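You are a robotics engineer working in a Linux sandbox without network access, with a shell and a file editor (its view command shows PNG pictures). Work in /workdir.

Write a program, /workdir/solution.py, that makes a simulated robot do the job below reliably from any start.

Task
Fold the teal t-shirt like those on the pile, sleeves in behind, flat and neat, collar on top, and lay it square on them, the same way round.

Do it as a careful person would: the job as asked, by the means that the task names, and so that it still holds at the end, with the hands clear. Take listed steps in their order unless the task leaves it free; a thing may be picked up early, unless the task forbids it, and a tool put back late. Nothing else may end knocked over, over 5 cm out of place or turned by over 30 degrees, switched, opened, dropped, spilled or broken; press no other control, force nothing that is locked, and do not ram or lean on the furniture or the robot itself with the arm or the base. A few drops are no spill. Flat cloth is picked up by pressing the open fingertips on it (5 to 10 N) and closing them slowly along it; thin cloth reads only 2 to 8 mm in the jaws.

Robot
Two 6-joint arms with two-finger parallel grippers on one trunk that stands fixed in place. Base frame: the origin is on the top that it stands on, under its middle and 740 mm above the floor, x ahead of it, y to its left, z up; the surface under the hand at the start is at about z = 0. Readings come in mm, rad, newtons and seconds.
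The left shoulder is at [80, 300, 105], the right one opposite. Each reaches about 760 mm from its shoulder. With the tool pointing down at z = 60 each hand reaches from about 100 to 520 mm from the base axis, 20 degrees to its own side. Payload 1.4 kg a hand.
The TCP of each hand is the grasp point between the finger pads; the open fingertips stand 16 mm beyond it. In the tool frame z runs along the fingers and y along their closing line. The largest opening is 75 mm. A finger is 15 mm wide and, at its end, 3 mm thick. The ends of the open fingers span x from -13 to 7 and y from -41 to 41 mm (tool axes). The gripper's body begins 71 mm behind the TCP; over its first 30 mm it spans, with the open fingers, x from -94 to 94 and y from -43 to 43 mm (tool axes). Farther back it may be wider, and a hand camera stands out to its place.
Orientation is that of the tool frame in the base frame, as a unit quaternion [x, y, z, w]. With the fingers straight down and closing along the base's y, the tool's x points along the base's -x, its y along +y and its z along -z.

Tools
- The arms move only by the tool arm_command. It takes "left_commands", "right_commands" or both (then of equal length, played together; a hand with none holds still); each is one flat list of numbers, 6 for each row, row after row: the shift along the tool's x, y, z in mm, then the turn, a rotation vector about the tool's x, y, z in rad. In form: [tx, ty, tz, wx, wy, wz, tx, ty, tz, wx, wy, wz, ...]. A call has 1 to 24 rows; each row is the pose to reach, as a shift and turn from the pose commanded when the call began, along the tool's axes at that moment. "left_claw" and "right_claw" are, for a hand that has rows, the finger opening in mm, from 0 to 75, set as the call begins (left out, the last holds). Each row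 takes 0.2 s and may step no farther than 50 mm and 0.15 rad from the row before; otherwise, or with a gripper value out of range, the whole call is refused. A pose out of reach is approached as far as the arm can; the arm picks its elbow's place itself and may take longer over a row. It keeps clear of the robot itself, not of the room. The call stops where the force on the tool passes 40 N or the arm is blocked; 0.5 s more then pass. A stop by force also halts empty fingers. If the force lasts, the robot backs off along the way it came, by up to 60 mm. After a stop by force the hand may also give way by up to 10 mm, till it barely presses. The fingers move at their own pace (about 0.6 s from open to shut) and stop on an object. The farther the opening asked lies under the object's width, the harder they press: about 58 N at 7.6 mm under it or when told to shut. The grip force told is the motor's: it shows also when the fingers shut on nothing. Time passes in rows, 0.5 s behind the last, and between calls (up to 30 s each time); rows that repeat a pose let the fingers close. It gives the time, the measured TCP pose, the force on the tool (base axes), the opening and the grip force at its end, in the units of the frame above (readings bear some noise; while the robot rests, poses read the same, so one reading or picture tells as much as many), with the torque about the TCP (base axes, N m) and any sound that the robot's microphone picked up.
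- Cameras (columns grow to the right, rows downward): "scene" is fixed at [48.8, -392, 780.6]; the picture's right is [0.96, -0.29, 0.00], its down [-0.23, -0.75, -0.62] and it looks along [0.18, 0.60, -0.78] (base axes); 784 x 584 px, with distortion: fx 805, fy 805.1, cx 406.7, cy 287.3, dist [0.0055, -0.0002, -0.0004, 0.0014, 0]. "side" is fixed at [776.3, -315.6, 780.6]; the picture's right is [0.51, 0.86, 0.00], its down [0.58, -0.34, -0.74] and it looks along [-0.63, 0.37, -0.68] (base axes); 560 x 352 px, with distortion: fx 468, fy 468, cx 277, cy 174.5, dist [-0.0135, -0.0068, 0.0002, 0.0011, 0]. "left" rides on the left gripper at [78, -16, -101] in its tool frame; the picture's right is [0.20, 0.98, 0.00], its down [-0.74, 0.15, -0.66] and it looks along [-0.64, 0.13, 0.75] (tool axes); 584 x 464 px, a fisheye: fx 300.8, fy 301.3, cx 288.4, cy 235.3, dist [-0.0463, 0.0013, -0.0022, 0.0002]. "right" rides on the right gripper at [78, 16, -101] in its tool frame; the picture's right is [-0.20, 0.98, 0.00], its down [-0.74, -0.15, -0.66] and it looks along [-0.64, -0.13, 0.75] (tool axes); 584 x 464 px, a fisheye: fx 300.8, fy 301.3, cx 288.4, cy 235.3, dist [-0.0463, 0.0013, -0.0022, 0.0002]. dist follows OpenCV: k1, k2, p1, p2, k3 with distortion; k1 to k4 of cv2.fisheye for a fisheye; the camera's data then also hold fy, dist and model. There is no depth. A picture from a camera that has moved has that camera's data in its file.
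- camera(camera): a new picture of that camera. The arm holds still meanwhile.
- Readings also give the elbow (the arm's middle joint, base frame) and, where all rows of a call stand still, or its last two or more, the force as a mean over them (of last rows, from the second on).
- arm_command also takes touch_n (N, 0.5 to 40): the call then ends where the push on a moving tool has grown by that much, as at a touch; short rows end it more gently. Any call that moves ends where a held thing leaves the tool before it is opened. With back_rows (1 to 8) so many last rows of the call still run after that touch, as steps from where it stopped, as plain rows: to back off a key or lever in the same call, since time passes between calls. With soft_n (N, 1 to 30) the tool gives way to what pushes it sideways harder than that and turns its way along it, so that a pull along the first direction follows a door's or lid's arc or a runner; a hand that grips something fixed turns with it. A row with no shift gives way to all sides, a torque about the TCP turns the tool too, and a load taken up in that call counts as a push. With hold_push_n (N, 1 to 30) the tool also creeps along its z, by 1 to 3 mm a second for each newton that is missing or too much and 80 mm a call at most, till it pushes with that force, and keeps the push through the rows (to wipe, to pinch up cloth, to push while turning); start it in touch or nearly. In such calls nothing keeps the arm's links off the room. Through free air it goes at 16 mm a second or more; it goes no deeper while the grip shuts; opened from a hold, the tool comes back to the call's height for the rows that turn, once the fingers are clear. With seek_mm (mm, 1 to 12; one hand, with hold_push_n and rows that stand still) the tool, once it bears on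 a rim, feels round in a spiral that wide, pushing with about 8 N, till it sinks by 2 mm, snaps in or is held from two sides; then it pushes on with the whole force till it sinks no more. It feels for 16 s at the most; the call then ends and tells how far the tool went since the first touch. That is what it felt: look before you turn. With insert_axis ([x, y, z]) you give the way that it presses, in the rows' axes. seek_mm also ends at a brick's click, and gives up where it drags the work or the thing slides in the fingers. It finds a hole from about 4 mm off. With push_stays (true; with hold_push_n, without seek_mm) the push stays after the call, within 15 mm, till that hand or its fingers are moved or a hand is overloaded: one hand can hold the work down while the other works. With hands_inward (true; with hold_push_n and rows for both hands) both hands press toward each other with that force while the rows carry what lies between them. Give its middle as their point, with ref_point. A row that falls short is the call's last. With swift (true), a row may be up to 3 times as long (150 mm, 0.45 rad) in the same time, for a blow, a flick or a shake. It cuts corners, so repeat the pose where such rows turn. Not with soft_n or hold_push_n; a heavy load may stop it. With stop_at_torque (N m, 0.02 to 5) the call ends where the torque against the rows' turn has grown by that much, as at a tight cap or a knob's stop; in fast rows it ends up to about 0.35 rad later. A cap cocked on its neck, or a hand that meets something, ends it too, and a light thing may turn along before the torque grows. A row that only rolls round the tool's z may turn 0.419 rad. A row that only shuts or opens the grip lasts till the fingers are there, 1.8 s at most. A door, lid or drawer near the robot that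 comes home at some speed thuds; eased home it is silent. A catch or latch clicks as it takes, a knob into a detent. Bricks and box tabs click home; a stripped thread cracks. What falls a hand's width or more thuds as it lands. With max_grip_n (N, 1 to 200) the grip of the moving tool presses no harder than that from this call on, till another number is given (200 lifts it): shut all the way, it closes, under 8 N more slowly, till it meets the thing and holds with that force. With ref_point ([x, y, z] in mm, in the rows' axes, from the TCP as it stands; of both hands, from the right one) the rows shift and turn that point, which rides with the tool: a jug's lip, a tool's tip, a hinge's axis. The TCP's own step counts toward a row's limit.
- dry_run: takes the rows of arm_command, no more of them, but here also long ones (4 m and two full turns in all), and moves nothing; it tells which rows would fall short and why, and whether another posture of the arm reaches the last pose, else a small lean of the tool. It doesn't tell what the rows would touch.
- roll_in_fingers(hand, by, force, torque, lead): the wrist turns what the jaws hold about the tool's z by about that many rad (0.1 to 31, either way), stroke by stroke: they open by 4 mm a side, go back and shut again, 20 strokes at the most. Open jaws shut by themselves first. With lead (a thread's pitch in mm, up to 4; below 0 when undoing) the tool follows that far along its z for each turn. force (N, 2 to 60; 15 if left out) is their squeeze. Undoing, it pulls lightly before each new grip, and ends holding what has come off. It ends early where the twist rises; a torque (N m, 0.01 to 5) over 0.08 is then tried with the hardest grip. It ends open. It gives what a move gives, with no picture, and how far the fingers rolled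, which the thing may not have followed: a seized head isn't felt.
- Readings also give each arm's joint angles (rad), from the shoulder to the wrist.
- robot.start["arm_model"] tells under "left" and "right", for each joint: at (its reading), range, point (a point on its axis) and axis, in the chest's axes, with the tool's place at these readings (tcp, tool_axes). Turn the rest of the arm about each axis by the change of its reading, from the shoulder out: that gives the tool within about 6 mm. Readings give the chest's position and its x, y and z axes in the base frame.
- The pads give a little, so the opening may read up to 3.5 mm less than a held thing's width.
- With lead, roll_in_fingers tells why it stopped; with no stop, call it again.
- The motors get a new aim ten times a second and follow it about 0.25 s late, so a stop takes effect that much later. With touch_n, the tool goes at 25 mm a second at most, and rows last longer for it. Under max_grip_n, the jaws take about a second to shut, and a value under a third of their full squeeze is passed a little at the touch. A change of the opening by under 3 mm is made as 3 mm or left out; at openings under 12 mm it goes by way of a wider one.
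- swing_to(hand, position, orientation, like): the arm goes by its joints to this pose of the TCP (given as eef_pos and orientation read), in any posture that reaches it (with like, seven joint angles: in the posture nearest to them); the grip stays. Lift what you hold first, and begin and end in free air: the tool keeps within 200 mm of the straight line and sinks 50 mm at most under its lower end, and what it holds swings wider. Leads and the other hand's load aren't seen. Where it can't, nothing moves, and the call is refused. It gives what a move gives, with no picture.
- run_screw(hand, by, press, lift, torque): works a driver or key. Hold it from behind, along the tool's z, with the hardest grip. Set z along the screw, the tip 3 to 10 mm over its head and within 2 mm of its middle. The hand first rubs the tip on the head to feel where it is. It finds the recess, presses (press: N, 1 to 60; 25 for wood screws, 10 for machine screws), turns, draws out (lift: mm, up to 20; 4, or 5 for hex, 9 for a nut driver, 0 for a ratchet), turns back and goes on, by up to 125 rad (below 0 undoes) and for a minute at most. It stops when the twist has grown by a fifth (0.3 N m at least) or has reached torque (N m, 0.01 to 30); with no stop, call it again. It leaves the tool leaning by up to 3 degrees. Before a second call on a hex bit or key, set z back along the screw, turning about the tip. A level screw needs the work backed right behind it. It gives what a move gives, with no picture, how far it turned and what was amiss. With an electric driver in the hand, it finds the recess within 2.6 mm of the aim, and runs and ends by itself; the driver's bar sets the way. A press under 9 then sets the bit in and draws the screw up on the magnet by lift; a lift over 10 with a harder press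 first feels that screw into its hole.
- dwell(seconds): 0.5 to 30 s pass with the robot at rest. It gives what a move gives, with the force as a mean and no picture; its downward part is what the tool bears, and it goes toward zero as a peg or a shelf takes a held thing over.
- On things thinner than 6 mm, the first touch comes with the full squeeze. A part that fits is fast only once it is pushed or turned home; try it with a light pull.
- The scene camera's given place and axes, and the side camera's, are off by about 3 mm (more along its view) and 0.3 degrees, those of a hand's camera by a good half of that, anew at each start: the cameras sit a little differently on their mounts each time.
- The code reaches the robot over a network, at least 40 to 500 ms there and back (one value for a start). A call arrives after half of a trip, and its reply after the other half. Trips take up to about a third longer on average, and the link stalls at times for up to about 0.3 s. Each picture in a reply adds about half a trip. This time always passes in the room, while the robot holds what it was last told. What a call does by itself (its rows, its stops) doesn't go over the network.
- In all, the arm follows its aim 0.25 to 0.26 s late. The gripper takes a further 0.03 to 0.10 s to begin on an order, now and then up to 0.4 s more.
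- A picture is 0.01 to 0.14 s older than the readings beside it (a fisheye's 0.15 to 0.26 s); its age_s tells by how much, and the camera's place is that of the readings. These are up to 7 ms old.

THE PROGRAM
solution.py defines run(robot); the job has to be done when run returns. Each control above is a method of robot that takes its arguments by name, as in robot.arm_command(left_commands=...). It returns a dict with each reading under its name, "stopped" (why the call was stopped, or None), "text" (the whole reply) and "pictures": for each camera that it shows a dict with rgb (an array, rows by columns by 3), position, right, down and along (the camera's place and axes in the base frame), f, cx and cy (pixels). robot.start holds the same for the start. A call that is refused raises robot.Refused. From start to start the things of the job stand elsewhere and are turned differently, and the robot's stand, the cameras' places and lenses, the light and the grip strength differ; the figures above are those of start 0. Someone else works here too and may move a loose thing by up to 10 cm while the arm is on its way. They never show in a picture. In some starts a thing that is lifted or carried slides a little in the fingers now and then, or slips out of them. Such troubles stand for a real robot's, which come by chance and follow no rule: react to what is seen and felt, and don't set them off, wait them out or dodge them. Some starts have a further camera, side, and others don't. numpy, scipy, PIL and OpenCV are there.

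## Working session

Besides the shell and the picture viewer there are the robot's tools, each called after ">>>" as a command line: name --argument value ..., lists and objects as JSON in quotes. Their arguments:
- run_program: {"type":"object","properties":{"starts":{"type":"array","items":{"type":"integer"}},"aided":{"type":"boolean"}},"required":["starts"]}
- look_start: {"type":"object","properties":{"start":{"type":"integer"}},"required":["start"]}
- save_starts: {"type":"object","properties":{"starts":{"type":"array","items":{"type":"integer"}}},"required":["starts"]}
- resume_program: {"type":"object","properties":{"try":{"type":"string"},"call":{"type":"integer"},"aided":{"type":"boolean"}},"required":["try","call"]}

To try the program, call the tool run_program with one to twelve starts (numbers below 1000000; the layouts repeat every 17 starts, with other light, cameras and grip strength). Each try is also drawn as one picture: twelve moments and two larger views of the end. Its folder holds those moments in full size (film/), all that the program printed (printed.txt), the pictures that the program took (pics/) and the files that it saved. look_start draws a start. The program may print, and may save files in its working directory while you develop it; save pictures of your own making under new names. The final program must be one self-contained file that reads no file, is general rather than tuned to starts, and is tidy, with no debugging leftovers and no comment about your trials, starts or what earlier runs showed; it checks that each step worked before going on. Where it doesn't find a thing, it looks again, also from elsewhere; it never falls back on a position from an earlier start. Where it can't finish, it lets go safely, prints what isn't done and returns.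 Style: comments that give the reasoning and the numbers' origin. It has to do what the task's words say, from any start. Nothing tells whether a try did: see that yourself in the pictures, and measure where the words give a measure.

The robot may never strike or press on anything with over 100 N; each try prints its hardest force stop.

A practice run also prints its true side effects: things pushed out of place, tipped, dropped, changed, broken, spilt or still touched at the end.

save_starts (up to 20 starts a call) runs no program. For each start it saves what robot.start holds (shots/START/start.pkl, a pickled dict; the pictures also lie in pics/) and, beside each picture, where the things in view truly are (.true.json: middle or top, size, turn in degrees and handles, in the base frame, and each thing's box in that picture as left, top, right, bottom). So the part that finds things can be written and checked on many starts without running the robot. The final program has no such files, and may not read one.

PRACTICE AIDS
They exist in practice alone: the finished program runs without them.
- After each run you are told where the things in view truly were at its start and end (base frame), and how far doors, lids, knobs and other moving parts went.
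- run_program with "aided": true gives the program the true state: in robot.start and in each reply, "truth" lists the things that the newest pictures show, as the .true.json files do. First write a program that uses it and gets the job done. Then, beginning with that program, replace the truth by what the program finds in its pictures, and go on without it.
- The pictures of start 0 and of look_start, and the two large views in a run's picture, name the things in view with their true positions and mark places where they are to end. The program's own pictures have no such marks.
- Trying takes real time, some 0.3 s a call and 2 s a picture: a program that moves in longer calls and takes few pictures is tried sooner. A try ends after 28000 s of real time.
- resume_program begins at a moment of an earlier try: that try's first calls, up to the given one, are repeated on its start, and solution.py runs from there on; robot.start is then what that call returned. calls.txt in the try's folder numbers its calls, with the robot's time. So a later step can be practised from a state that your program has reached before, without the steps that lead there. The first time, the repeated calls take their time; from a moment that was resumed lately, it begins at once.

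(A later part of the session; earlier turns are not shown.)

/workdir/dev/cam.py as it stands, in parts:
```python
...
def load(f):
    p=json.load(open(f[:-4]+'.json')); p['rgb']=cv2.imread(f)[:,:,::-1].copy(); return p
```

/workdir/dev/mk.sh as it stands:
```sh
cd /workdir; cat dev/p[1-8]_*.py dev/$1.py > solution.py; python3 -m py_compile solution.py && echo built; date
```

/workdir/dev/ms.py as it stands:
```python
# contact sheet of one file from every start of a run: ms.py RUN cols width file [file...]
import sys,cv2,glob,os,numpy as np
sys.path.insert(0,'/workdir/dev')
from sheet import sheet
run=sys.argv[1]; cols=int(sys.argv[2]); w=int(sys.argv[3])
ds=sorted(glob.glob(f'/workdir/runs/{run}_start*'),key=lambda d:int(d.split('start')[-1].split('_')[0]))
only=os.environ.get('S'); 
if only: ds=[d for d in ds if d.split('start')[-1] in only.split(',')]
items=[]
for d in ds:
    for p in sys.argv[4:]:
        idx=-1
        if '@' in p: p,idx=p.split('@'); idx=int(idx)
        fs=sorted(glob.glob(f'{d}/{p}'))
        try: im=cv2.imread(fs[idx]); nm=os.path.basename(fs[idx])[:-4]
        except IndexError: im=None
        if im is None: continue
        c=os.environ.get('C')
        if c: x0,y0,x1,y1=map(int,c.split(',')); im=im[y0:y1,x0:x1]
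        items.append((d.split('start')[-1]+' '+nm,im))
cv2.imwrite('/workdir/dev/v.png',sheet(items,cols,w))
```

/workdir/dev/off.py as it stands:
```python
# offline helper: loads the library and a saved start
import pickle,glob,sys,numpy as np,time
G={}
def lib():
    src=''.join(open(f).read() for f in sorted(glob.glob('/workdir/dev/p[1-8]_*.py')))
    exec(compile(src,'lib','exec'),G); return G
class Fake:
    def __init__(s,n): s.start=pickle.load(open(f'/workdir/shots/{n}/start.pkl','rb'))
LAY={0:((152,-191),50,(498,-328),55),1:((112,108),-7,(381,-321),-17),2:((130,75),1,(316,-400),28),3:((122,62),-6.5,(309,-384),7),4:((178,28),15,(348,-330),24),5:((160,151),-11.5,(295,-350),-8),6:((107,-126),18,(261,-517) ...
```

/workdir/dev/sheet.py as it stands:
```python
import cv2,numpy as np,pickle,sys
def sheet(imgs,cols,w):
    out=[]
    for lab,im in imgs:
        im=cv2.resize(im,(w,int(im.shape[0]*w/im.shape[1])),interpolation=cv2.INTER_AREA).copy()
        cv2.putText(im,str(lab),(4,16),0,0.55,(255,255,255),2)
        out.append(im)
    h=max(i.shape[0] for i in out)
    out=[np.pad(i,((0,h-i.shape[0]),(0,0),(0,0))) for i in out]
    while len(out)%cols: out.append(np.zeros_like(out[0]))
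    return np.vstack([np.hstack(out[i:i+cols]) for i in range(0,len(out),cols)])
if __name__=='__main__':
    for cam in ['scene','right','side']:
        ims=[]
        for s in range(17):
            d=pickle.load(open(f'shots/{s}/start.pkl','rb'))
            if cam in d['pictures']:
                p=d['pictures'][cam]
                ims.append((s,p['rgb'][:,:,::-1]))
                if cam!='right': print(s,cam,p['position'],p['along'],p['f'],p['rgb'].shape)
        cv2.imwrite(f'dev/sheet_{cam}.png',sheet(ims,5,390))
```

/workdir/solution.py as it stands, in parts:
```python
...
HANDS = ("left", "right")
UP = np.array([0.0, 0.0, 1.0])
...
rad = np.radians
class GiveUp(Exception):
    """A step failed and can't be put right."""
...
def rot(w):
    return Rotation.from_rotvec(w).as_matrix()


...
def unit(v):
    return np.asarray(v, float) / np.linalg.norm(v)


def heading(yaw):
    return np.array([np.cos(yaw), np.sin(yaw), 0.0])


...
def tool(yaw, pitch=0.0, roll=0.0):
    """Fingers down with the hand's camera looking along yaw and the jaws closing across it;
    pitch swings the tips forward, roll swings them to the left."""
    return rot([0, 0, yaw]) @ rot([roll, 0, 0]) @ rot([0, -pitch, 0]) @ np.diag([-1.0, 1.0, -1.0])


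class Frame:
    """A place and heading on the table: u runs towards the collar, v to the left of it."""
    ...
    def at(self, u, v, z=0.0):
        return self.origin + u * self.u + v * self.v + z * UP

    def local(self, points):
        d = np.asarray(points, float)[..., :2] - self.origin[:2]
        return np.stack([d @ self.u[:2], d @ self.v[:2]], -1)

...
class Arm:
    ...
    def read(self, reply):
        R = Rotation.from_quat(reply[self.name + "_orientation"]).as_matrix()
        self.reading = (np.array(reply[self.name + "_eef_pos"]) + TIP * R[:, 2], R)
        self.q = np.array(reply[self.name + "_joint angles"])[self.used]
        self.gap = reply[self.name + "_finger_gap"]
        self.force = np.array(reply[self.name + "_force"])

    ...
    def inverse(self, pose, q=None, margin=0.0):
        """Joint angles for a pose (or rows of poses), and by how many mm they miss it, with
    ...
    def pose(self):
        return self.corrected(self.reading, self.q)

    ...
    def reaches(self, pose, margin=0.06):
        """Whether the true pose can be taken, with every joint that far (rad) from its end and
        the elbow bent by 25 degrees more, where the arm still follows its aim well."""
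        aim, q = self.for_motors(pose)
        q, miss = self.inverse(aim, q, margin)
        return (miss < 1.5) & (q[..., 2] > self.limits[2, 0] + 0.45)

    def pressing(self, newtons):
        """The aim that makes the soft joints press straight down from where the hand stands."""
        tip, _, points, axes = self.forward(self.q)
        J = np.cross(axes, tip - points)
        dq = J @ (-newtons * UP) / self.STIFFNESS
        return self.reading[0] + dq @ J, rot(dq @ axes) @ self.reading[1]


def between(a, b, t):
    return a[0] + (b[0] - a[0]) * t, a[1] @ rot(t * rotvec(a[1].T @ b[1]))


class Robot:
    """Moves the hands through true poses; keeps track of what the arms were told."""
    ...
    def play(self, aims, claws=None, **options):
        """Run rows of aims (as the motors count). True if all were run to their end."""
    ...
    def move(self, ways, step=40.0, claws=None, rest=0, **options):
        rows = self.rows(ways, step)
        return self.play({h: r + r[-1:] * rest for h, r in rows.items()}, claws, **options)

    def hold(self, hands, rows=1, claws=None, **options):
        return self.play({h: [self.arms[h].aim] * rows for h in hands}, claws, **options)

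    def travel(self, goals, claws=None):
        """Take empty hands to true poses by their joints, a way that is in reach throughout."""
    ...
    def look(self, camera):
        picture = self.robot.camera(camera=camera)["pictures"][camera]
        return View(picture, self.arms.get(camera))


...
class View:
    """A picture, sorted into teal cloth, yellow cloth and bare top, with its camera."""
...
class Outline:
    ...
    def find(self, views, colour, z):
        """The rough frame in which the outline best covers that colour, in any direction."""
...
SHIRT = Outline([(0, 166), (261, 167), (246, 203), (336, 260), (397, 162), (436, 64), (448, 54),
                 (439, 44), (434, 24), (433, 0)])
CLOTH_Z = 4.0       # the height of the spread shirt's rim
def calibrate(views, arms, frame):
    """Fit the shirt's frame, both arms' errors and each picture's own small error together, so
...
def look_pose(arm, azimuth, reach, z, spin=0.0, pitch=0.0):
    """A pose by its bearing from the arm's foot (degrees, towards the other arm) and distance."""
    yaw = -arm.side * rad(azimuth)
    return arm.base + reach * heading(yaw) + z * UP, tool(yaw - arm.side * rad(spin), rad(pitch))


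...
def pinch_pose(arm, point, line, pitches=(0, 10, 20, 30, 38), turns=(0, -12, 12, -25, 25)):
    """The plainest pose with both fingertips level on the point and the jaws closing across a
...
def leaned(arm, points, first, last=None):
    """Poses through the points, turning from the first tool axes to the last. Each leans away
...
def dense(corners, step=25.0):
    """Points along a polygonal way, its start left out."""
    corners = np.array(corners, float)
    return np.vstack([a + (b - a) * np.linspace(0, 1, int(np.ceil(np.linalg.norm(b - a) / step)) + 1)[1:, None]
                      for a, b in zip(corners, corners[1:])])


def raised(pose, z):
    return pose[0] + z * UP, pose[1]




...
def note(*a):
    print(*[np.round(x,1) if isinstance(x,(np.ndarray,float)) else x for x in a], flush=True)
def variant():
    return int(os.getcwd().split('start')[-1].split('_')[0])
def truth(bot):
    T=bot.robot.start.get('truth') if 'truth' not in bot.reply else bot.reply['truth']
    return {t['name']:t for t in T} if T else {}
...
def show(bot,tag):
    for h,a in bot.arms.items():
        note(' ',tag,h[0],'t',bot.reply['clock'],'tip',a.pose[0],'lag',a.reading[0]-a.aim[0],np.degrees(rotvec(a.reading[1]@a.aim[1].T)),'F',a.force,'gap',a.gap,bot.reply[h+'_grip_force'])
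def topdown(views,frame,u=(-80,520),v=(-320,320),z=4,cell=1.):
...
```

```bash
cd /workdir/runs/007_start75; nproc; ls -l --time-style=full-iso . pics/*.png | awk '{print substr($7,1,8),$9}' | head -70 | tr '\n' ' '; echo; awk '{printf "%s:%s ",$1,$2}' calls.txt
```

```text
2
00:00:00 pics/000_left.png 00:00:00 pics/000_right.png 00:00:00 pics/000_scene.png 00:00:00 pics/000_side.png 00:00:00 pics/002_left.png 00:00:00 pics/003_right.png 00:00:00 pics/005_left.png 00:00:00 pics/006_right.png 00:00:00 pics/009_left.png 00:00:00 pics/010_right.png 00:00:00 pics/019_scene.png 00:00:00 pics/020_side.png 00:00:00 pics/026_scene.png 00:00:00 pics/027_side.png 00:00:00 pics/029_left.png 00:00:00 pics/031_left.png 00:00:00 pics/035_right.png 00:00:00 pics/046_scene.png 00:00:00 pics/047_side.png 00:00:00 pics/053_scene.png 00:00:00 pics/054_side.png 00:00:00 pics/056_left.png 00:00:00 pics/058_left.png 00:00:00 pics/062_right.png 00:00:00 pics/073_scene.png 00:00:00 pics/074_side.png 00:00:00 pics/080_scene.png 00:00:00 pics/081_side.png 00:00:00 pics/083_left.png 00:00:00 pics/087_right.png 00:00:00 pics/097_scene.png 00:00:00 pics/098_side.png 00:00:00 pics/100_scene.png 00:00:00 pics/101_side.png 00:00:00 pics/103_scene.png 00:00:00 pics/104_side.png 00:00:00 pics/108_right.png 00:00:00 pics/110_right.png 00:00:00 pics/113_scene.png 00:00:00 pics/114_side.png       00:00:00 calls.txt 20:35:18 end.png 20:35:40 film 00:00:00 film.png 20:21:16 fold0.pkl 20:21:16 fold0.png 20:25:39 fold1.pkl 20:25:39 fold1.png 20:30:06 fold2.pkl 20:30:06 fold2.png 20:35:18 log.txt 20:35:18 pics 20:16:28 printed.txt 20:16:26 solution.py 
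1:2.2 2:2.3 3:2.5 4:4.4 5:4.5 6:4.6 7:6.7 8:6.8 9:7.0 10:11.1 11:12.7 12:13.8 13:14.8 14:16.4 15:19.7 16:19.8 17:20.0 18:22.9 19:24.3 20:26.0 21:28.3 22:28.4 23:28.5 24:30.8 25:30.9 26:32.5 27:32.6 28:34.3 29:38.8 30:38.8 31:43.6 32:47.3 33:48.7 34:49.7 35:50.7 36:52.3 37:55.6 38:55.7 39:55.9 40:58.9 41:60.3 42:62.0 43:64.4 44:64.5 45:64.7 46:67.0 47:67.0 48:68.7 49:68.8 50:70.4 51:75.0 52:75.0 53:79.9 54:84.2 55:85.6 56:86.6 57:87.5 58:93.8 59:97.3 60:97.3 61:97.5 62:101.4 63:102.8 64:104.5 65:107.3 66:107.4 67:107.6 68:110.1 69:110.2 70:112.6 71:117.2 72:117.3 73:121.8 74:124.8 75:126.4 76:127.4 77:128.4 78:134.6 79:138.2 80:138.3 81:138.5 82:141.6 83:141.7 84:141.8 85:145.3 86:145.4 87:145.6 88:147.0 89:148.8 90:150.4 91:150.5 92:151.8 93:151.8 94:153.7 95:153.8 96:153.9 
```

```bash
cd /workdir/dev; cat > t3.py <<'E'
from off import *
globals().update(lib())
start,L=pickle.load(open('/workdir/runs/006_start7/log.pkl','rb'))
bot=Robot(Fake(7)); A=bot.arms; views=[]
for p,h,em in L:
    v=View(p,A.get(h)); v.error_map=em; views.append(v)
f,sc=SHIRT.find(views,'teal',CLOTH_Z); f,sh=calibrate(views,A,f); print(f)
pickle.dump({h:A[h].error for h in A},open('/workdir/dev/err7.pkl','wb'))
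E
python3 t3.py
cat > e6.py <<'E'
def tr(bot,f,tag=''):
    t=truth(bot).get('teal t-shirt')
    if not t: return
    note('   own',tag,f.local(np.array(t['own_corners'])).round().astype(int).tolist(),'z',[int(c[2]) for c in t['own_corners']],'neck',f.local(np.array(t['neck'])).round().astype(int),'top',t['top_z'],'open',t['lies_open'])
    return t
def park(arm): return look_pose(arm,-5,230,135)
def pinch(bot,poses,opening,n=8):
    A=bot.arms; H=list(poses)
    bot.travel({h:leaned(A[h],[poses[h][0]+55*UP],poses[h][1])[0] for h in H},claws={h:opening for h in H})
    bot.move({h:[raised(poses[h],10),raised(poses[h],3),raised(poses[h],-3)] for h in H},step=20)
    rows={}
    for h in H:
        a=A[h]; goal=a.pressing(n); rows[h]=[between(a.aim,goal,t) for t in (.5,1)]
    bot.play(rows); show(bot,'press')
    bot.hold(H,3,claws={h:0 for h in H}); show(bot,'shut')
def swing(bot,poses,out,way,tag):
    A=bot.arms
    ways={h:leaned(A[h],[poses[h][0]*[1,1,0]+s*out+z*UP for s,_,z in dense(way)],poses[h][1]) for h in poses}
    if None in ways.values(): raise GiveUp('reach '+str([h for h in poses if ways[h] is None]))
    if not bot.move(ways,step=28): note('NOT WHOLE',tag)
    show(bot,tag); return ways
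def let_go(bot,H,out):
    A=bot.arms
    bot.hold(H,2,claws={h:25 for h in H})
    bot.move({h:leaned(A[h],[A[h].pose[0]+z*UP+out*s for s,z in ((4,15),(8,50))],A[h].pose[1]) for h in H},step=25)
def fold(bot,f,poses,out,height,opening,inward,end,z0,pics=False):
    pinch(bot,poses,opening)
    swing(bot,poses,out,[(0,0,5),(0,0,25),(-inward,0,height)],'up')
    if pics: [bot.look(c) for c in bot.fixed]; tr(bot,f,'up')
    swing(bot,poses,out,[(-inward,0,height),(-inward+35,0,height-25),(end-15,0,z0+17),(end,0,z0)],'down')
    let_go(bot,list(poses),out)
def glance(bot,f,h,u,turn,z=130):
    a=bot.arms[h]; yaw=f.yaw-a.side*rad(turn)
    bot.travel({h:leaned(a,[f.at(u,0,z)-heading(yaw)*40],tool(yaw))[0],[o for o in HANDS if o!=h][0]:park(bot.arms[[o for o in HANDS if o!=h][0]])},claws={k:0 for k in HANDS})
    return bot.look(h)
def scoop_axes(arm,point,d,tilt):
    z=np.sin(tilt)*d-np.cos(tilt)*UP
    for s in (1,-1):
        x=s*np.cross(UP,d); R=np.c_[x,np.cross(z,x),z]
        if arm.reaches((point,R)): return R
def run(robot):
    k=(variant()-7)//17%12; hv,dv=k%4,k//4
    import sys; sys.stdout=open('log.txt','w'); note('half',hv,'drag',dv)
    bot=Robot(robot); A=bot.arms
    for h,e in pickle.load(open('/workdir/dev/err7.pkl','rb')).items(): A[h].error=e
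    f=f0=Frame((227,-108),rad(57.3)); pile=Frame((423,-302),rad(74))
    try:
        for side in (-1,1):
            poses={'left':pinch_pose(A['left'],f.at(385,side*90,4),f.yaw),'right':pinch_pose(A['right'],f.at(50,side*90,4),f.yaw)}
            fold(bot,f,poses,side*f.v,172,40,195,-16,8)
            bot.look('right'); t=tr(bot,f0,'side')
            if side<0 and t:
                oc=f0.local(np.array(t['own_corners'])); nk=f0.local(np.array(t['neck'])); hem=f0.at(oc[0][0],oc[0][1]-166)
                d=np.array(t['neck'])-hem; f=Frame(hem,np.arctan2(d[1],d[0])); note(f)
        if t: f=Frame(f.at(0,f.local(np.array(t['neck']))[1]),f.yaw)
        def two(u,v): return {'left':(f.at(u,v,8),tool(f.yaw-rad(75),rad(35))),'right':(f.at(u,-v,8),tool(f.yaw+rad(60),rad(35)))}
        if hv<3:
            v,op=((65,45),(50,55),(58,70))[hv]
            fold(bot,f,two(222,v),-f.u,228,op,70,130,18,True); end=92
        else:
            fold(bot,f,two(150,62),-f.u,155,45,100,30,18,True); bot.look('right'); tr(bot,f,'tuck')
            poses=two(222-45,62); pinch(bot,poses,40,6)
            swing(bot,poses,-f.u,[(0,0,12),(0,0,30),(20,0,62),(60,0,75),(100,0,62),(125,0,25)],'roll'); let_go(bot,HANDS,-f.u); end=52
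        views=[glance(bot,f,'left',end+100,70),glance(bot,f,'right',end+70,30)]; tr(bot,f,'half')
        cv2.imwrite('half.png',topdown(views,f,(end-80,end+320),(-200,200),15))
        a=A['right']; C=f.at(end-10,-95); d=unit(f.u*229+f.v*189); D=unit(pile.u*229+pile.v*189); T=pile.at(-114,-94)
        if dv<2:
            tilt=rad(45); R=scoop_axes(a,C+20*UP,d,tilt); depth=40
            bot.travel({'right':(C-10*d+80*UP,R)},claws={'right':50})
            bot.move({'right':[(C+5*d+30*UP,R),(C+5*d+14*UP,R)]},step=15); show(bot,'low')
            bot.move({'right':[(C+45*d+14*UP,R)]},step=10); show(bot,'in'); bot.look('right')
            bot.hold(['right'],3,claws={'right':0}); show(bot,'shut')
        else:
            depth=22; pose=pinch_pose(a,C+depth*d+10*UP,np.arctan2(d[1],d[0])+np.pi/2); R=pose[1]
            pinch(bot,{'right':pose},55)
        lift=(62,90,70)[dv]; R1=rot(UP*(pile.yaw-f.yaw))@R
        way=leaned(a,dense([C+depth*d+20*UP,C+depth*d+lift*UP]),R)+leaned(a,dense([C+depth*d+lift*UP,T+(depth+150)*D+lift*UP]),R,R1)
        bot.move({'right':way},step=22); show(bot,'mid'); [bot.look(c) for c in bot.fixed]
        bot.move({'right':leaned(a,dense([T+(depth+150)*D+lift*UP,T+(depth+30)*D+min(lift,70)*UP,T+depth*D+58*UP]),R1)},step=22); show(bot,'end'); [bot.look(c) for c in bot.fixed]
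        bot.hold(['right'],2,claws={'right':28})
        p=T+depth*D+58*UP
        bot.move({'right':leaned(a,dense([p,p-45*D+15*UP,p-60*D+90*UP] if dv<2 else [p,p+90*UP]),R1)},step=25)
        views=[]; R1=tool(pile.yaw-rad(90))
        for u,v in ((0,10),):
            bot.travel({'right':leaned(a,[pile.at(u,v,190)],R1)[0]},claws={'right':0}); views.append(bot.look('right'))
        bot.travel({'right':look_pose(a,-40,200,130)}); views+=[bot.look(c) for c in bot.fixed]; tr(bot,pile,'end')
        cv2.imwrite('end.png',topdown(views,pile,(-200,200),(-200,200),55))
    except GiveUp as e: note('gave up',e)
E
sh mk.sh e6
cat > mock.py <<'E'
# kinematic stand-in for the robot: plays a solution without physics, to catch errors and reach problems
import sys,os,pickle,numpy as np,json
from scipy.spatial.transform import Rotation as Ro
class Mock:
    class Refused(Exception): pass
    def __init__(s,n,G):
        s.start=pickle.load(open(f'/workdir/shots/{n%17}/start.pkl','rb')); s.G=G; s.clock=0; s.n=0
        s.arms={h:G['Arm'](h,s.start) for h in ('left','right')}; s.st={k:v for k,v in s.start.items() if k not in('pictures','arm_model')}
    def arm_command(s,**k):
        text=''; n=0
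        for h,a in s.arms.items():
            rows=k.get(h+'_commands')
            if not rows: continue
            rows=np.reshape(rows,(-1,6)); assert 1<=len(rows)<=24; n=len(rows)
            d=np.diff(np.vstack([np.zeros(6),rows]),axis=0)
            assert np.linalg.norm(d[:,:3],axis=1).max()<=50,('step',h,np.linalg.norm(d[:,:3],axis=1).max())
            Rs=[np.eye(3)]+[Ro.from_rotvec(r[3:]).as_matrix() for r in rows]
            assert max(np.linalg.norm(Ro.from_matrix(x.T@y).as_rotvec()) for x,y in zip(Rs,Rs[1:]))<=.15,('turn',h)
            p=np.array(s.st[h+'_eef_pos']); R=Ro.from_quat(s.st[h+'_orientation']).as_matrix(); q=a.q
            for r,Q in zip(rows,Rs[1:]):
                P=p+R@r[:3]; Q=R@Q; q,miss=a.inverse((P+16*Q[:,2],Q),q)
                if miss>3: print('MOCK: out of reach',h,P.round(),round(float(miss)),file=sys.stderr)
            s.st[h+'_eef_pos']=list(P); s.st[h+'_orientation']=list(Ro.from_matrix(Q).as_quat()); full=np.zeros(7); full[a.used]=q; s.st[h+'_joint angles']=list(full)
            if h+'_claw' in k: s.st[h+'_finger_gap']=k[h+'_claw'] or 4.0
            a.read(s.st)
        s.clock+=n*.2+.7; s.n+=1
        return dict(s.st,stopped=None,text=text,clock=s.clock)
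    def camera(s,camera): s.clock+=.1; return dict(pictures={camera:s.start['pictures'][camera]})
if __name__=='__main__':
    src=open('/workdir/solution.py').read()
    for n in map(int,sys.argv[1:]):
        os.makedirs(f'/tmp/m_start{n}',exist_ok=True); os.chdir(f'/tmp/m_start{n}')
        G={}; exec(compile(src,'solution.py','exec'),G); m=Mock(n,G); G['run'](m); sys.stdout.flush(); sys.stdout=sys.__stdout__
        print(n,'clock',round(m.clock),'calls',m.n,[l for l in open('log.txt') if 'gave' in l] if os.path.exists('log.txt') else '')
E
python3 mock.py 7 24 41 58 75 143 194 2>&1 | tail -30
```

```text
(228, -108, 57.7 deg)
built
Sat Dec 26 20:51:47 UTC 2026
7 clock 76 calls 36 []
24 clock 76 calls 36 []
41 clock 76 calls 36 []
58 clock 85 calls 43 []
75 clock 77 calls 36 []
143 clock 74 calls 36 []
194 clock 83 calls 43 []
```

>>> run_program --starts '[7,24,41,58,75,92,109,126,143,160,177,194]' --aided true

```text
start 7: the program ran to its end; ended at 98 s after 50 calls; force stops 0; side effects: none; picture: runs/008_start7/film.png
truly, at the start (base frame, mm): teal t-shirt middle [353.0, 84.0, 2.0], its own corners (two of the hem, then the upper outer ends) [[89.0, -23.0, 2.0], [364.0, -193.0, 7.0], [628.0, 45.0, 3.0], [202.0, 316.0, 2.0]], the middle of its top edge [462.0, 255.0, 2.0], 100% lying open; folded yellow t-shirt middle [423.0, -302.0, 31.0], turned -16.0 degrees; folded red t-shirt middle [435.0, -297.0, 10.0], turned -18.0 degrees; starch tin middle [177.0, 559.0, 159.0], turned -45.0 degrees
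truly, at the end (base frame, mm): teal t-shirt middle [319.0, 65.0, 19.0], its own corners (two of the hem, then the upper outer ends) [[270.0, 129.0, 7.0], [354.0, 10.0, 1.0], [357.0, 167.0, 1.0], [365.0, 85.0, 26.0]], the middle of its top edge [388.0, 124.0, 10.0], 24% lying open; folded yellow t-shirt middle [399.0, -284.0, 31.0], turned -26.0 degrees; starch tin middle [177.0, 559.0, 159.0], turned -45.0 degrees; folded red t-shirt middle [435.0, -297.0, 10.0], turned -18.0 degrees; soap tin middle [85.0, 651.0, 139.0], turned -45.0 degrees

start 24: the program ran to its end; ended at 106 s after 50 calls; force stops 0; side effects: none; picture: runs/008_start24/film.png
truly, at the start (base frame, mm): teal t-shirt middle [353.0, 84.0, 2.0], its own corners (two of the hem, then the upper outer ends) [[89.0, -23.0, 2.0], [364.0, -193.0, 7.0], [628.0, 45.0, 3.0], [202.0, 316.0, 2.0]], the middle of its top edge [462.0, 255.0, 2.0], 100% lying open; folded yellow t-shirt middle [423.0, -302.0, 31.0], turned -16.0 degrees; folded red t-shirt middle [435.0, -297.0, 10.0], turned -18.0 degrees; starch tin middle [177.0, 559.0, 159.0], turned -45.0 degrees
truly, at the end (base frame, mm): teal t-shirt middle [418.0, -295.0, 52.0], its own corners (two of the hem, then the upper outer ends) [[360.0, -145.0, 43.0], [546.0, -274.0, 19.0], [415.0, -213.0, 47.0], [459.0, -231.0, 53.0]], the middle of its top edge [432.0, -194.0, 49.0], 31% lying open; starch tin middle [177.0, 559.0, 159.0], turned -45.0 degrees; folded yellow t-shirt middle [411.0, -285.0, 31.0], turned -21.0 degrees; folded red t-shirt middle [435.0, -297.0, 10.0], turned -18.0 degrees

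start 41: the program ran to its end; ended at 106 s after 50 calls; force stops 1, the hardest at 40 N; side effects: none; picture: runs/008_start41/film.png
truly, at the start (base frame, mm): teal t-shirt middle [353.0, 84.0, 2.0], its own corners (two of the hem, then the upper outer ends) [[89.0, -23.0, 2.0], [364.0, -193.0, 7.0], [628.0, 45.0, 3.0], [202.0, 316.0, 2.0]], the middle of its top edge [462.0, 255.0, 2.0], 100% lying open; folded yellow t-shirt middle [423.0, -302.0, 31.0], turned -16.0 degrees; folded red t-shirt middle [435.0, -297.0, 10.0], turned -18.0 degrees; starch tin middle [177.0, 559.0, 159.0], turned -45.0 degrees
truly, at the end (base frame, mm): teal t-shirt middle [342.0, 21.0, 16.0], its own corners (two of the hem, then the upper outer ends) [[320.0, 102.0, 3.0], [473.0, 50.0, 6.0], [374.0, 86.0, 1.0], [413.0, 37.0, 29.0]], the middle of its top edge [390.0, 110.0, 2.0], 28% lying open; starch tin middle [177.0, 559.0, 159.0], turned -45.0 degrees; folded yellow t-shirt middle [423.0, -302.0, 31.0], turned -16.0 degrees; folded red t-shirt middle [435.0, -297.0, 10.0], turned -18.0 degrees; soap tin middle [85.0, 651.0, 139.0], turned -45.0 degrees

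start 58: the program ran to its end; ended at 111 s after 58 calls; force stops 0; side effects: none; picture: runs/008_start58/film.png
truly, at the start (base frame, mm): teal t-shirt middle [353.0, 84.0, 2.0], its own corners (two of the hem, then the upper outer ends) [[89.0, -23.0, 2.0], [364.0, -193.0, 7.0], [628.0, 45.0, 3.0], [202.0, 316.0, 2.0]], the middle of its top edge [462.0, 255.0, 2.0], 100% lying open; folded yellow t-shirt middle [423.0, -302.0, 31.0], turned -16.0 degrees; folded red t-shirt middle [435.0, -297.0, 10.0], turned -18.0 degrees; starch tin middle [177.0, 559.0, 159.0], turned -45.0 degrees
truly, at the end (base frame, mm): teal t-shirt middle [405.0, -309.0, 54.0], its own corners (two of the hem, then the upper outer ends) [[339.0, -304.0, 70.0], [480.0, -325.0, 51.0], [366.0, -225.0, 37.0], [478.0, -282.0, 47.0]], the middle of its top edge [456.0, -192.0, 25.0], 27% lying open; folded yellow t-shirt middle [449.0, -318.0, 31.0], turned -14.0 degrees; folded red t-shirt middle [439.0, -302.0, 10.0], turned -18.0 degrees; soap tin middle [85.0, 651.0, 139.0], turned -45.0 degrees

start 75: the program ran to its end; ended at 90 s after 50 calls; force stops 0; side effects: none; picture: runs/008_start75/film.png
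truly, at the start (base frame, mm): teal t-shirt middle [353.0, 84.0, 2.0], its own corners (two of the hem, then the upper outer ends) [[89.0, -23.0, 2.0], [364.0, -193.0, 7.0], [628.0, 45.0, 3.0], [202.0, 316.0, 2.0]], the middle of its top edge [462.0, 255.0, 2.0], 100% lying open; folded yellow t-shirt middle [423.0, -302.0, 31.0], turned -16.0 degrees; folded red t-shirt middle [435.0, -297.0, 10.0], turned -18.0 degrees; starch tin middle [177.0, 559.0, 159.0], turned -45.0 degrees
truly, at the end (base frame, mm): teal t-shirt middle [317.0, 64.0, 21.0], its own corners (two of the hem, then the upper outer ends) [[282.0, 148.0, 18.0], [316.0, 14.0, 1.0], [362.0, 170.0, 1.0], [351.0, 79.0, 21.0]], the middle of its top edge [316.0, 158.0, 6.0], 24% lying open; starch tin middle [177.0, 559.0, 159.0], turned -45.0 degrees; folded yellow t-shirt middle [423.0, -302.0, 31.0], turned -16.0 degrees; folded red t-shirt middle [435.0, -297.0, 10.0], turned -18.0 degrees; soap tin middle [85.0, 651.0, 139.0], turned -45.0 degrees

start 92: the program ran to its end; ended at 100 s after 50 calls; force stops 0; side effects: none; picture: runs/008_start92/film.png
truly, at the start (base frame, mm): teal t-shirt middle [353.0, 84.0, 2.0], its own corners (two of the hem, then the upper outer ends) [[89.0, -23.0, 2.0], [364.0, -193.0, 7.0], [628.0, 45.0, 3.0], [202.0, 316.0, 2.0]], the middle of its top edge [462.0, 255.0, 2.0], 100% lying open; folded yellow t-shirt middle [423.0, -302.0, 31.0], turned -16.0 degrees; folded red t-shirt middle [435.0, -297.0, 10.0], turned -18.0 degrees; starch tin middle [177.0, 559.0, 159.0], turned -45.0 degrees
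truly, at the end (base frame, mm): teal t-shirt middle [419.0, -286.0, 52.0], its own corners (two of the hem, then the upper outer ends) [[377.0, -163.0, 56.0], [528.0, -300.0, 17.0], [447.0, -195.0, 43.0], [456.0, -262.0, 54.0]], the middle of its top edge [455.0, -173.0, 55.0], 33% lying open; starch tin middle [177.0, 559.0, 159.0], turned -45.0 degrees; folded yellow t-shirt middle [410.0, -288.0, 31.0], turned -21.0 degrees; folded red t-shirt middle [436.0, -298.0, 10.0], turned -18.0 degrees; soap tin middle [85.0, 651.0, 139.0], turned -45.0 degrees

start 109: the program ran to its end; ended at 107 s after 50 calls; force stops 1, the hardest at 40 N; side effects: none; picture: runs/008_start109/film.png
truly, at the start (base frame, mm): teal t-shirt middle [353.0, 84.0, 2.0], its own corners (two of the hem, then the upper outer ends) [[89.0, -23.0, 2.0], [364.0, -193.0, 7.0], [628.0, 45.0, 3.0], [202.0, 316.0, 2.0]], the middle of its top edge [462.0, 255.0, 2.0], 100% lying open; folded yellow t-shirt middle [423.0, -302.0, 31.0], turned -16.0 degrees; folded red t-shirt middle [435.0, -297.0, 10.0], turned -18.0 degrees; starch tin middle [177.0, 559.0, 159.0], turned -45.0 degrees
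truly, at the end (base frame, mm): teal t-shirt middle [335.0, 21.0, 16.0], its own corners (two of the hem, then the upper outer ends) [[310.0, 99.0, 2.0], [443.0, 78.0, 6.0], [334.0, 86.0, 4.0], [403.0, 37.0, 26.0]], the middle of its top edge [395.0, 106.0, 2.0], 26% lying open; starch tin middle [177.0, 559.0, 159.0], turned -45.0 degrees; folded yellow t-shirt middle [423.0, -302.0, 31.0], turned -16.0 degrees; folded red t-shirt middle [435.0, -297.0, 10.0], turned -18.0 degrees; soap tin middle [85.0, 651.0, 139.0], turned -45.0 degrees

start 126: the program ran to its end; ended at 96 s after 58 calls; force stops 0; side effects: none; picture: runs/008_start126/film.png
truly, at the start (base frame, mm): teal t-shirt middle [353.0, 84.0, 2.0], its own corners (two of the hem, then the upper outer ends) [[89.0, -23.0, 2.0], [364.0, -193.0, 7.0], [628.0, 45.0, 3.0], [202.0, 316.0, 2.0]], the middle of its top edge [462.0, 255.0, 2.0], 100% lying open; folded yellow t-shirt middle [423.0, -302.0, 31.0], turned -16.0 degrees; folded red t-shirt middle [435.0, -297.0, 10.0], turned -18.0 degrees
truly, at the end (base frame, mm): teal t-shirt middle [281.0, 1.0, 16.0], its own corners (two of the hem, then the upper outer ends) [[272.0, 11.0, 2.0], [189.0, -34.0, 1.0], [269.0, 72.0, 1.0], [360.0, 71.0, 6.0]], the middle of its top edge [341.0, 133.0, 2.0], 28% lying open; starch tin middle [177.0, 559.0, 159.0], turned -45.0 degrees; folded yellow t-shirt middle [411.0, -273.0, 31.0], turned -18.0 degrees; folded red t-shirt middle [435.0, -297.0, 10.0], turned -18.0 degrees

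start 143: the program ran to its end; ended at 103 s after 49 calls; force stops 0; side effects: none; picture: runs/008_start143/film.png
truly, at the start (base frame, mm): teal t-shirt middle [353.0, 84.0, 2.0], its own corners (two of the hem, then the upper outer ends) [[89.0, -23.0, 2.0], [364.0, -193.0, 7.0], [628.0, 45.0, 3.0], [202.0, 316.0, 2.0]], the middle of its top edge [462.0, 255.0, 2.0], 100% lying open; folded yellow t-shirt middle [423.0, -302.0, 31.0], turned -16.0 degrees; folded red t-shirt middle [435.0, -297.0, 10.0], turned -18.0 degrees
truly, at the end (base frame, mm): teal t-shirt middle [348.0, 6.0, 14.0], its own corners (two of the hem, then the upper outer ends) [[303.0, 113.0, 4.0], [488.0, 14.0, 14.0], [389.0, 73.0, 1.0], [384.0, 61.0, 8.0]], the middle of its top edge [404.0, 115.0, 2.0], 32% lying open; folded yellow t-shirt middle [423.0, -302.0, 31.0], turned -16.0 degrees; folded red t-shirt middle [435.0, -297.0, 10.0], turned -18.0 degrees

start 160: the program ran to its end; ended at 95 s after 49 calls; force stops 0; side effects: none; picture: runs/008_start160/film.png
truly, at the start (base frame, mm): teal t-shirt middle [353.0, 84.0, 2.0], its own corners (two of the hem, then the upper outer ends) [[89.0, -23.0, 2.0], [364.0, -193.0, 7.0], [628.0, 45.0, 3.0], [202.0, 316.0, 2.0]], the middle of its top edge [462.0, 255.0, 2.0], 100% lying open; folded yellow t-shirt middle [423.0, -302.0, 31.0], turned -16.0 degrees; folded red t-shirt middle [435.0, -297.0, 10.0], turned -18.0 degrees
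truly, at the end (base frame, mm): teal t-shirt middle [310.0, 75.0, 19.0], its own corners (two of the hem, then the upper outer ends) [[276.0, 170.0, 16.0], [265.0, -24.0, 8.0], [362.0, 184.0, 2.0], [316.0, 124.0, 1.0]], the middle of its top edge [367.0, 112.0, 8.0], 25% lying open; folded yellow t-shirt middle [423.0, -302.0, 31.0], turned -16.0 degrees; folded red t-shirt middle [435.0, -297.0, 10.0], turned -18.0 degrees

start 177: the program ran to its end; ended at 101 s after 49 calls; force stops 0; side effects: none; picture: runs/008_start177/film.png
truly, at the start (base frame, mm): teal t-shirt middle [353.0, 84.0, 2.0], its own corners (two of the hem, then the upper outer ends) [[89.0, -23.0, 2.0], [364.0, -193.0, 7.0], [628.0, 45.0, 3.0], [202.0, 316.0, 2.0]], the middle of its top edge [462.0, 255.0, 2.0], 100% lying open; folded yellow t-shirt middle [423.0, -302.0, 31.0], turned -16.0 degrees; folded red t-shirt middle [435.0, -297.0, 10.0], turned -18.0 degrees
truly, at the end (base frame, mm): teal t-shirt middle [403.0, -323.0, 50.0], its own corners (two of the hem, then the upper outer ends) [[344.0, -216.0, 37.0], [541.0, -264.0, 58.0], [381.0, -235.0, 47.0], [453.0, -294.0, 51.0]], the middle of its top edge [428.0, -213.0, 43.0], 31% lying open; folded yellow t-shirt middle [431.0, -313.0, 31.0], turned -10.0 degrees; folded red t-shirt middle [436.0, -299.0, 10.0], turned -17.0 degrees; soap tin middle [85.0, 651.0, 139.0], turned -45.0 degrees

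start 194: the program ran to its end; ended at 103 s after 57 calls; force stops 0; side effects: none; picture: runs/008_start194/film.png
truly, at the start (base frame, mm): teal t-shirt middle [353.0, 84.0, 2.0], its own corners (two of the hem, then the upper outer ends) [[89.0, -23.0, 2.0], [364.0, -193.0, 7.0], [628.0, 45.0, 3.0], [202.0, 316.0, 2.0]], the middle of its top edge [462.0, 255.0, 2.0], 100% lying open; folded yellow t-shirt middle [423.0, -302.0, 31.0], turned -16.0 degrees; folded red t-shirt middle [435.0, -297.0, 10.0], turned -18.0 degrees; starch tin middle [177.0, 559.0, 159.0], turned -45.0 degrees
truly, at the end (base frame, mm): teal t-shirt middle [384.0, -291.0, 49.0], its own corners (two of the hem, then the upper outer ends) [[348.0, -276.0, 49.0], [419.0, -276.0, 46.0], [331.0, -223.0, 10.0], [446.0, -212.0, 48.0]], the middle of its top edge [399.0, -155.0, 16.0], 30% lying open; starch tin middle [177.0, 559.0, 159.0], turned -45.0 degrees; folded yellow t-shirt middle [425.0, -305.0, 31.0], turned -14.0 degrees; folded red t-shirt middle [436.0, -298.0, 10.0], turned -18.0 degrees; soap tin middle [85.0, 651.0, 139.0], turned -45.0 degrees
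```

```bash
cd /workdir/dev; for s in 7 24 41 58 75 92 109 126 143 160 177 194; do echo "== $s $(head -1 ../runs/008_start$s/log.txt) $(grep -E '^  (shut) ' ../runs/008_start$s/log.txt | awk '{printf "| %s %s/%s ",$2,$(NF-1),$NF}')"; grep -E "cut short|gave|NOT|own (half|up|tuck)" ../runs/008_start$s/log.txt | cut -c1-200 | head -5; done; python3 ms.py 008 4 390 half.png; cp v.png v1.png;  python3 ms.py 008 4 390 end.png
```

```text
== 7 half 0 drag 0 | l 3.5/14.1 | r 3.2/56.4 | l 3.5/20.7 | r 3.5/16.2 | l 4.1/53.7 | r 0.0/40.0 | l 0.0/42.7 | r 0.0/43.1 
   own up [[268, 116], [178, -5], [325, 75], [299, 31]] z [29, 2, 1, 66] neck [320  21] top 239.0 open 0.2
   own half [[231, 127], [170, -5], [307, 71], [240, 23]] z [7, 1, 1, 26] neck [286  22] top 53.0 open 0.2
== 24 half 1 drag 0 | l 3.8/15.2 | r 4.3/14.7 | l 4.1/20.6 | r 3.8/10.1 | l 3.4/18.3 | r 4.1/17.7 | l 0.0/37.9 | r 5.0/56.4 
cut short: stopped in row 2 (right hand): the held thing left the tool; the commanded pose is now the measured one []
   own up [[243, 47], [283, -81], [279, 37], [319, -24]] z [2, 19, 38, 58] neck [297  32] top 232.0 open 0.1
   own half [[238, 44], [229, -112], [251, 32], [254, -13]] z [1, 10, 10, 14] neck [269  36] top 57.0 open 0.3
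== 41 half 2 drag 0 | l 3.5/14.3 | r 3.8/12.5 | l 3.5/56.2 | r 4.5/14.6 | l 6.6/30.9 | r 3.1/55.8 | l 0.0/39.2 | r 0.0/38.2 
   own up [[286, 54], [279, -85], [294, 10], [327, -56]] z [35, 11, 35, 100] neck [323   4] top 253.0 open 0.1
   own half [[228, 53], [266, -104], [243, -1], [223, -61]] z [3, 6, 1, 29] neck [272  -2] top 42.0 open 0.3
cut short: stopped in row 5 (right hand): the force on the tool passed its limit at 40 N (the readings are from after the stop); the commanded pose is now the measured one []
== 58 half 3 drag 0 | l 3.6/22.1 | r 4.0/21.3 | l 3.8/56.1 | r 3.6/13.7 | l 5.2/10.9 | r 1.8/49.1 | l 4.6/16.8 | r 2.2/14.0 | l 0.0/37.3 | r 4.0/37.3 
   own up [[226, 56], [227, -54], [337, 79], [334, -51]] z [15, 2, 1, 5] neck [418   9] top 167.0 open 0.2
   own tuck [[220, 60], [210, -62], [311, 77], [305, -53]] z [3, 1, 1, 5] neck [391   6] top 34.0 open 0.4
   own half [[116, 56], [140, -68], [190, 71], [173, -55]] z [26, 9, 1, 5] neck [257   3] top 53.0 open 0.3
== 75 half 0 drag 1 | l 3.8/13.8 | r 4.0/13.3 | l 4.9/56.2 | r 3.8/56.2 | l 6.8/19.6 | r 0.0/40.9 | l 0.0/43.2 | r 0.0/43.0 
   own up [[287, 112], [155, 23], [317, 74], [282, 28]] z [28, 2, 1, 73] neck [340  94] top 239.0 open 0.1
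   own half [[247, 121], [149, 23], [307, 64], [223, 26]] z [18, 1, 1, 21] neck [273  97] top 56.0 open 0.2
== 92 half 1 drag 1 | l 3.4/13.5 | r 3.1/56.0 | l 3.4/20.7 | r 3.8/57.0 | l 3.9/56.4 | r 4.3/10.4 | l 0.0/43.1 | r 3.1/56.3 
cut short: stopped in row 2 (right hand): the held thing left the tool; the commanded pose is now the measured one []
   own up [[274, 63], [266, -88], [279, 14], [295, -4]] z [12, 30, 30, 92] neck [327  15] top 236.0 open 0.1
   own half [[257, 70], [222, -117], [256, 11], [201, -21]] z [8, 5, 4, 17] neck [273   2] top 44.0 open 0.3
== 109 half 2 drag 1 | l 3.8/14.8 | r 3.8/13.8 | l 4.5/56.0 | r 3.2/24.2 | l 6.4/45.3 | r 3.8/55.2 | l 0.0/40.4 | r 0.0/41.0 
   own up [[262, 66], [308, -39], [286, 54], [332, -39]] z [41, 7, 80, 109] neck [345   8] top 251.0 open 0.1
   own half [[221, 68], [272, -57], [222, 40], [216, -44]] z [2, 6, 4, 26] neck [271  -1] top 46.0 open 0.3
cut short: stopped in row 5 (right hand): the force on the tool passed its limit at 40 N (the readings are from after the stop); the commanded pose is now the measured one []
== 126 half 3 drag 1 | l 2.8/56.0 | r 3.1/56.1 | l 3.8/17.3 | r 3.8/56.0 | l 4.9/56.2 | r 0.0/32.3 | l 3.1/55.9 | r 0.0/43.0 | l 0.0/41.3 | r 0.0/43.3 
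   own up [[235, 70], [120, 106], [329, 79], [352, -14]] z [20, 2, 1, 7] neck [417  13] top 164.0 open 0.3
   own tuck [[218, 72], [119, 102], [307, 83], [335, -9]] z [7, 1, 1, 7] neck [396  22] top 50.0 open 0.3
   own half [[128, 66], [48, 115], [179, 98], [224, 19]] z [2, 1, 1, 6] neck [268  66] top 52.0 open 0.3
== 143 half 0 drag 2 | l 3.7/13.9 | r 3.4/56.9 | l 3.6/19.9 | r 3.4/16.5 | l 6.5/16.5 | r 1.9/55.9 | l 0.0/39.4 | r 0.0/42.1 
   own up [[280, 75], [299, -86], [287, 7], [300, -7]] z [28, 8, 24, 67] neck [339   8] top 240.0 open 0.1
   own half [[243, 85], [257, -112], [252, 0], [241, -1]] z [2, 14, 1, 8] neck [301  12] top 43.0 open 0.3
== 160 half 1 drag 2 | l 4.2/16.9 | r 4.4/14.5 | l 3.9/13.7 | r 3.7/10.7 | l 2.2/55.9 | r 0.9/0.1 | l 0.0/40.3 | r 0.0/39.5 
cut short: stopped in row 2 (right hand): the held thing left the tool; the commanded pose is now the measured one []
   own up [[276, 114], [114, 45], [331, 80], [291, 70]] z [2, 12, 2, 28] neck [304  25] top 226.0 open 0.2
   own half [[268, 129], [97, 38], [325, 63], [249, 71]] z [16, 8, 2, 1] neck [266  21] top 55.0 open 0.2
== 177 half 2 drag 2 | l 3.7/14.4 | r 4.4/15.2 | l 5.5/39.9 | r 3.7/10.5 | l 6.7/34.7 | r 4.1/15.6 | l 0.0/43.3 | r 1.9/56.2 
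   own up [[273, 55], [288, -83], [287, 36], [320, -30]] z [40, 25, 50, 102] neck [321  14] top 253.0 open 0.1
   own half [[217, 63], [255, -104], [224, 34], [212, -39]] z [1, 7, 1, 23] neck [267  11] top 46.0 open 0.3
== 194 half 3 drag 2 | l 3.5/13.0 | r 3.5/24.9 | l 3.7/55.9 | r 2.8/55.8 | l 6.2/22.4 | r 1.6/55.8 | l 3.7/11.0 | r 2.1/19.2 | l 0.0/43.0 | r 0.9/55.6 
   own up [[232, 52], [213, -14], [321, 89], [344, -44]] z [23, 2, 1, 5] neck [414   9] top 168.0 open 0.2
   own tuck [[212, 64], [214, -15], [295, 92], [319, -41]] z [6, 2, 1, 5] neck [389  13] top 37.0 open 0.3
   own half [[134, 57], [146, -11], [173, 92], [193, -38]] z [20, 14, 1, 5] neck [258  18] top 50.0 open 0.3
```

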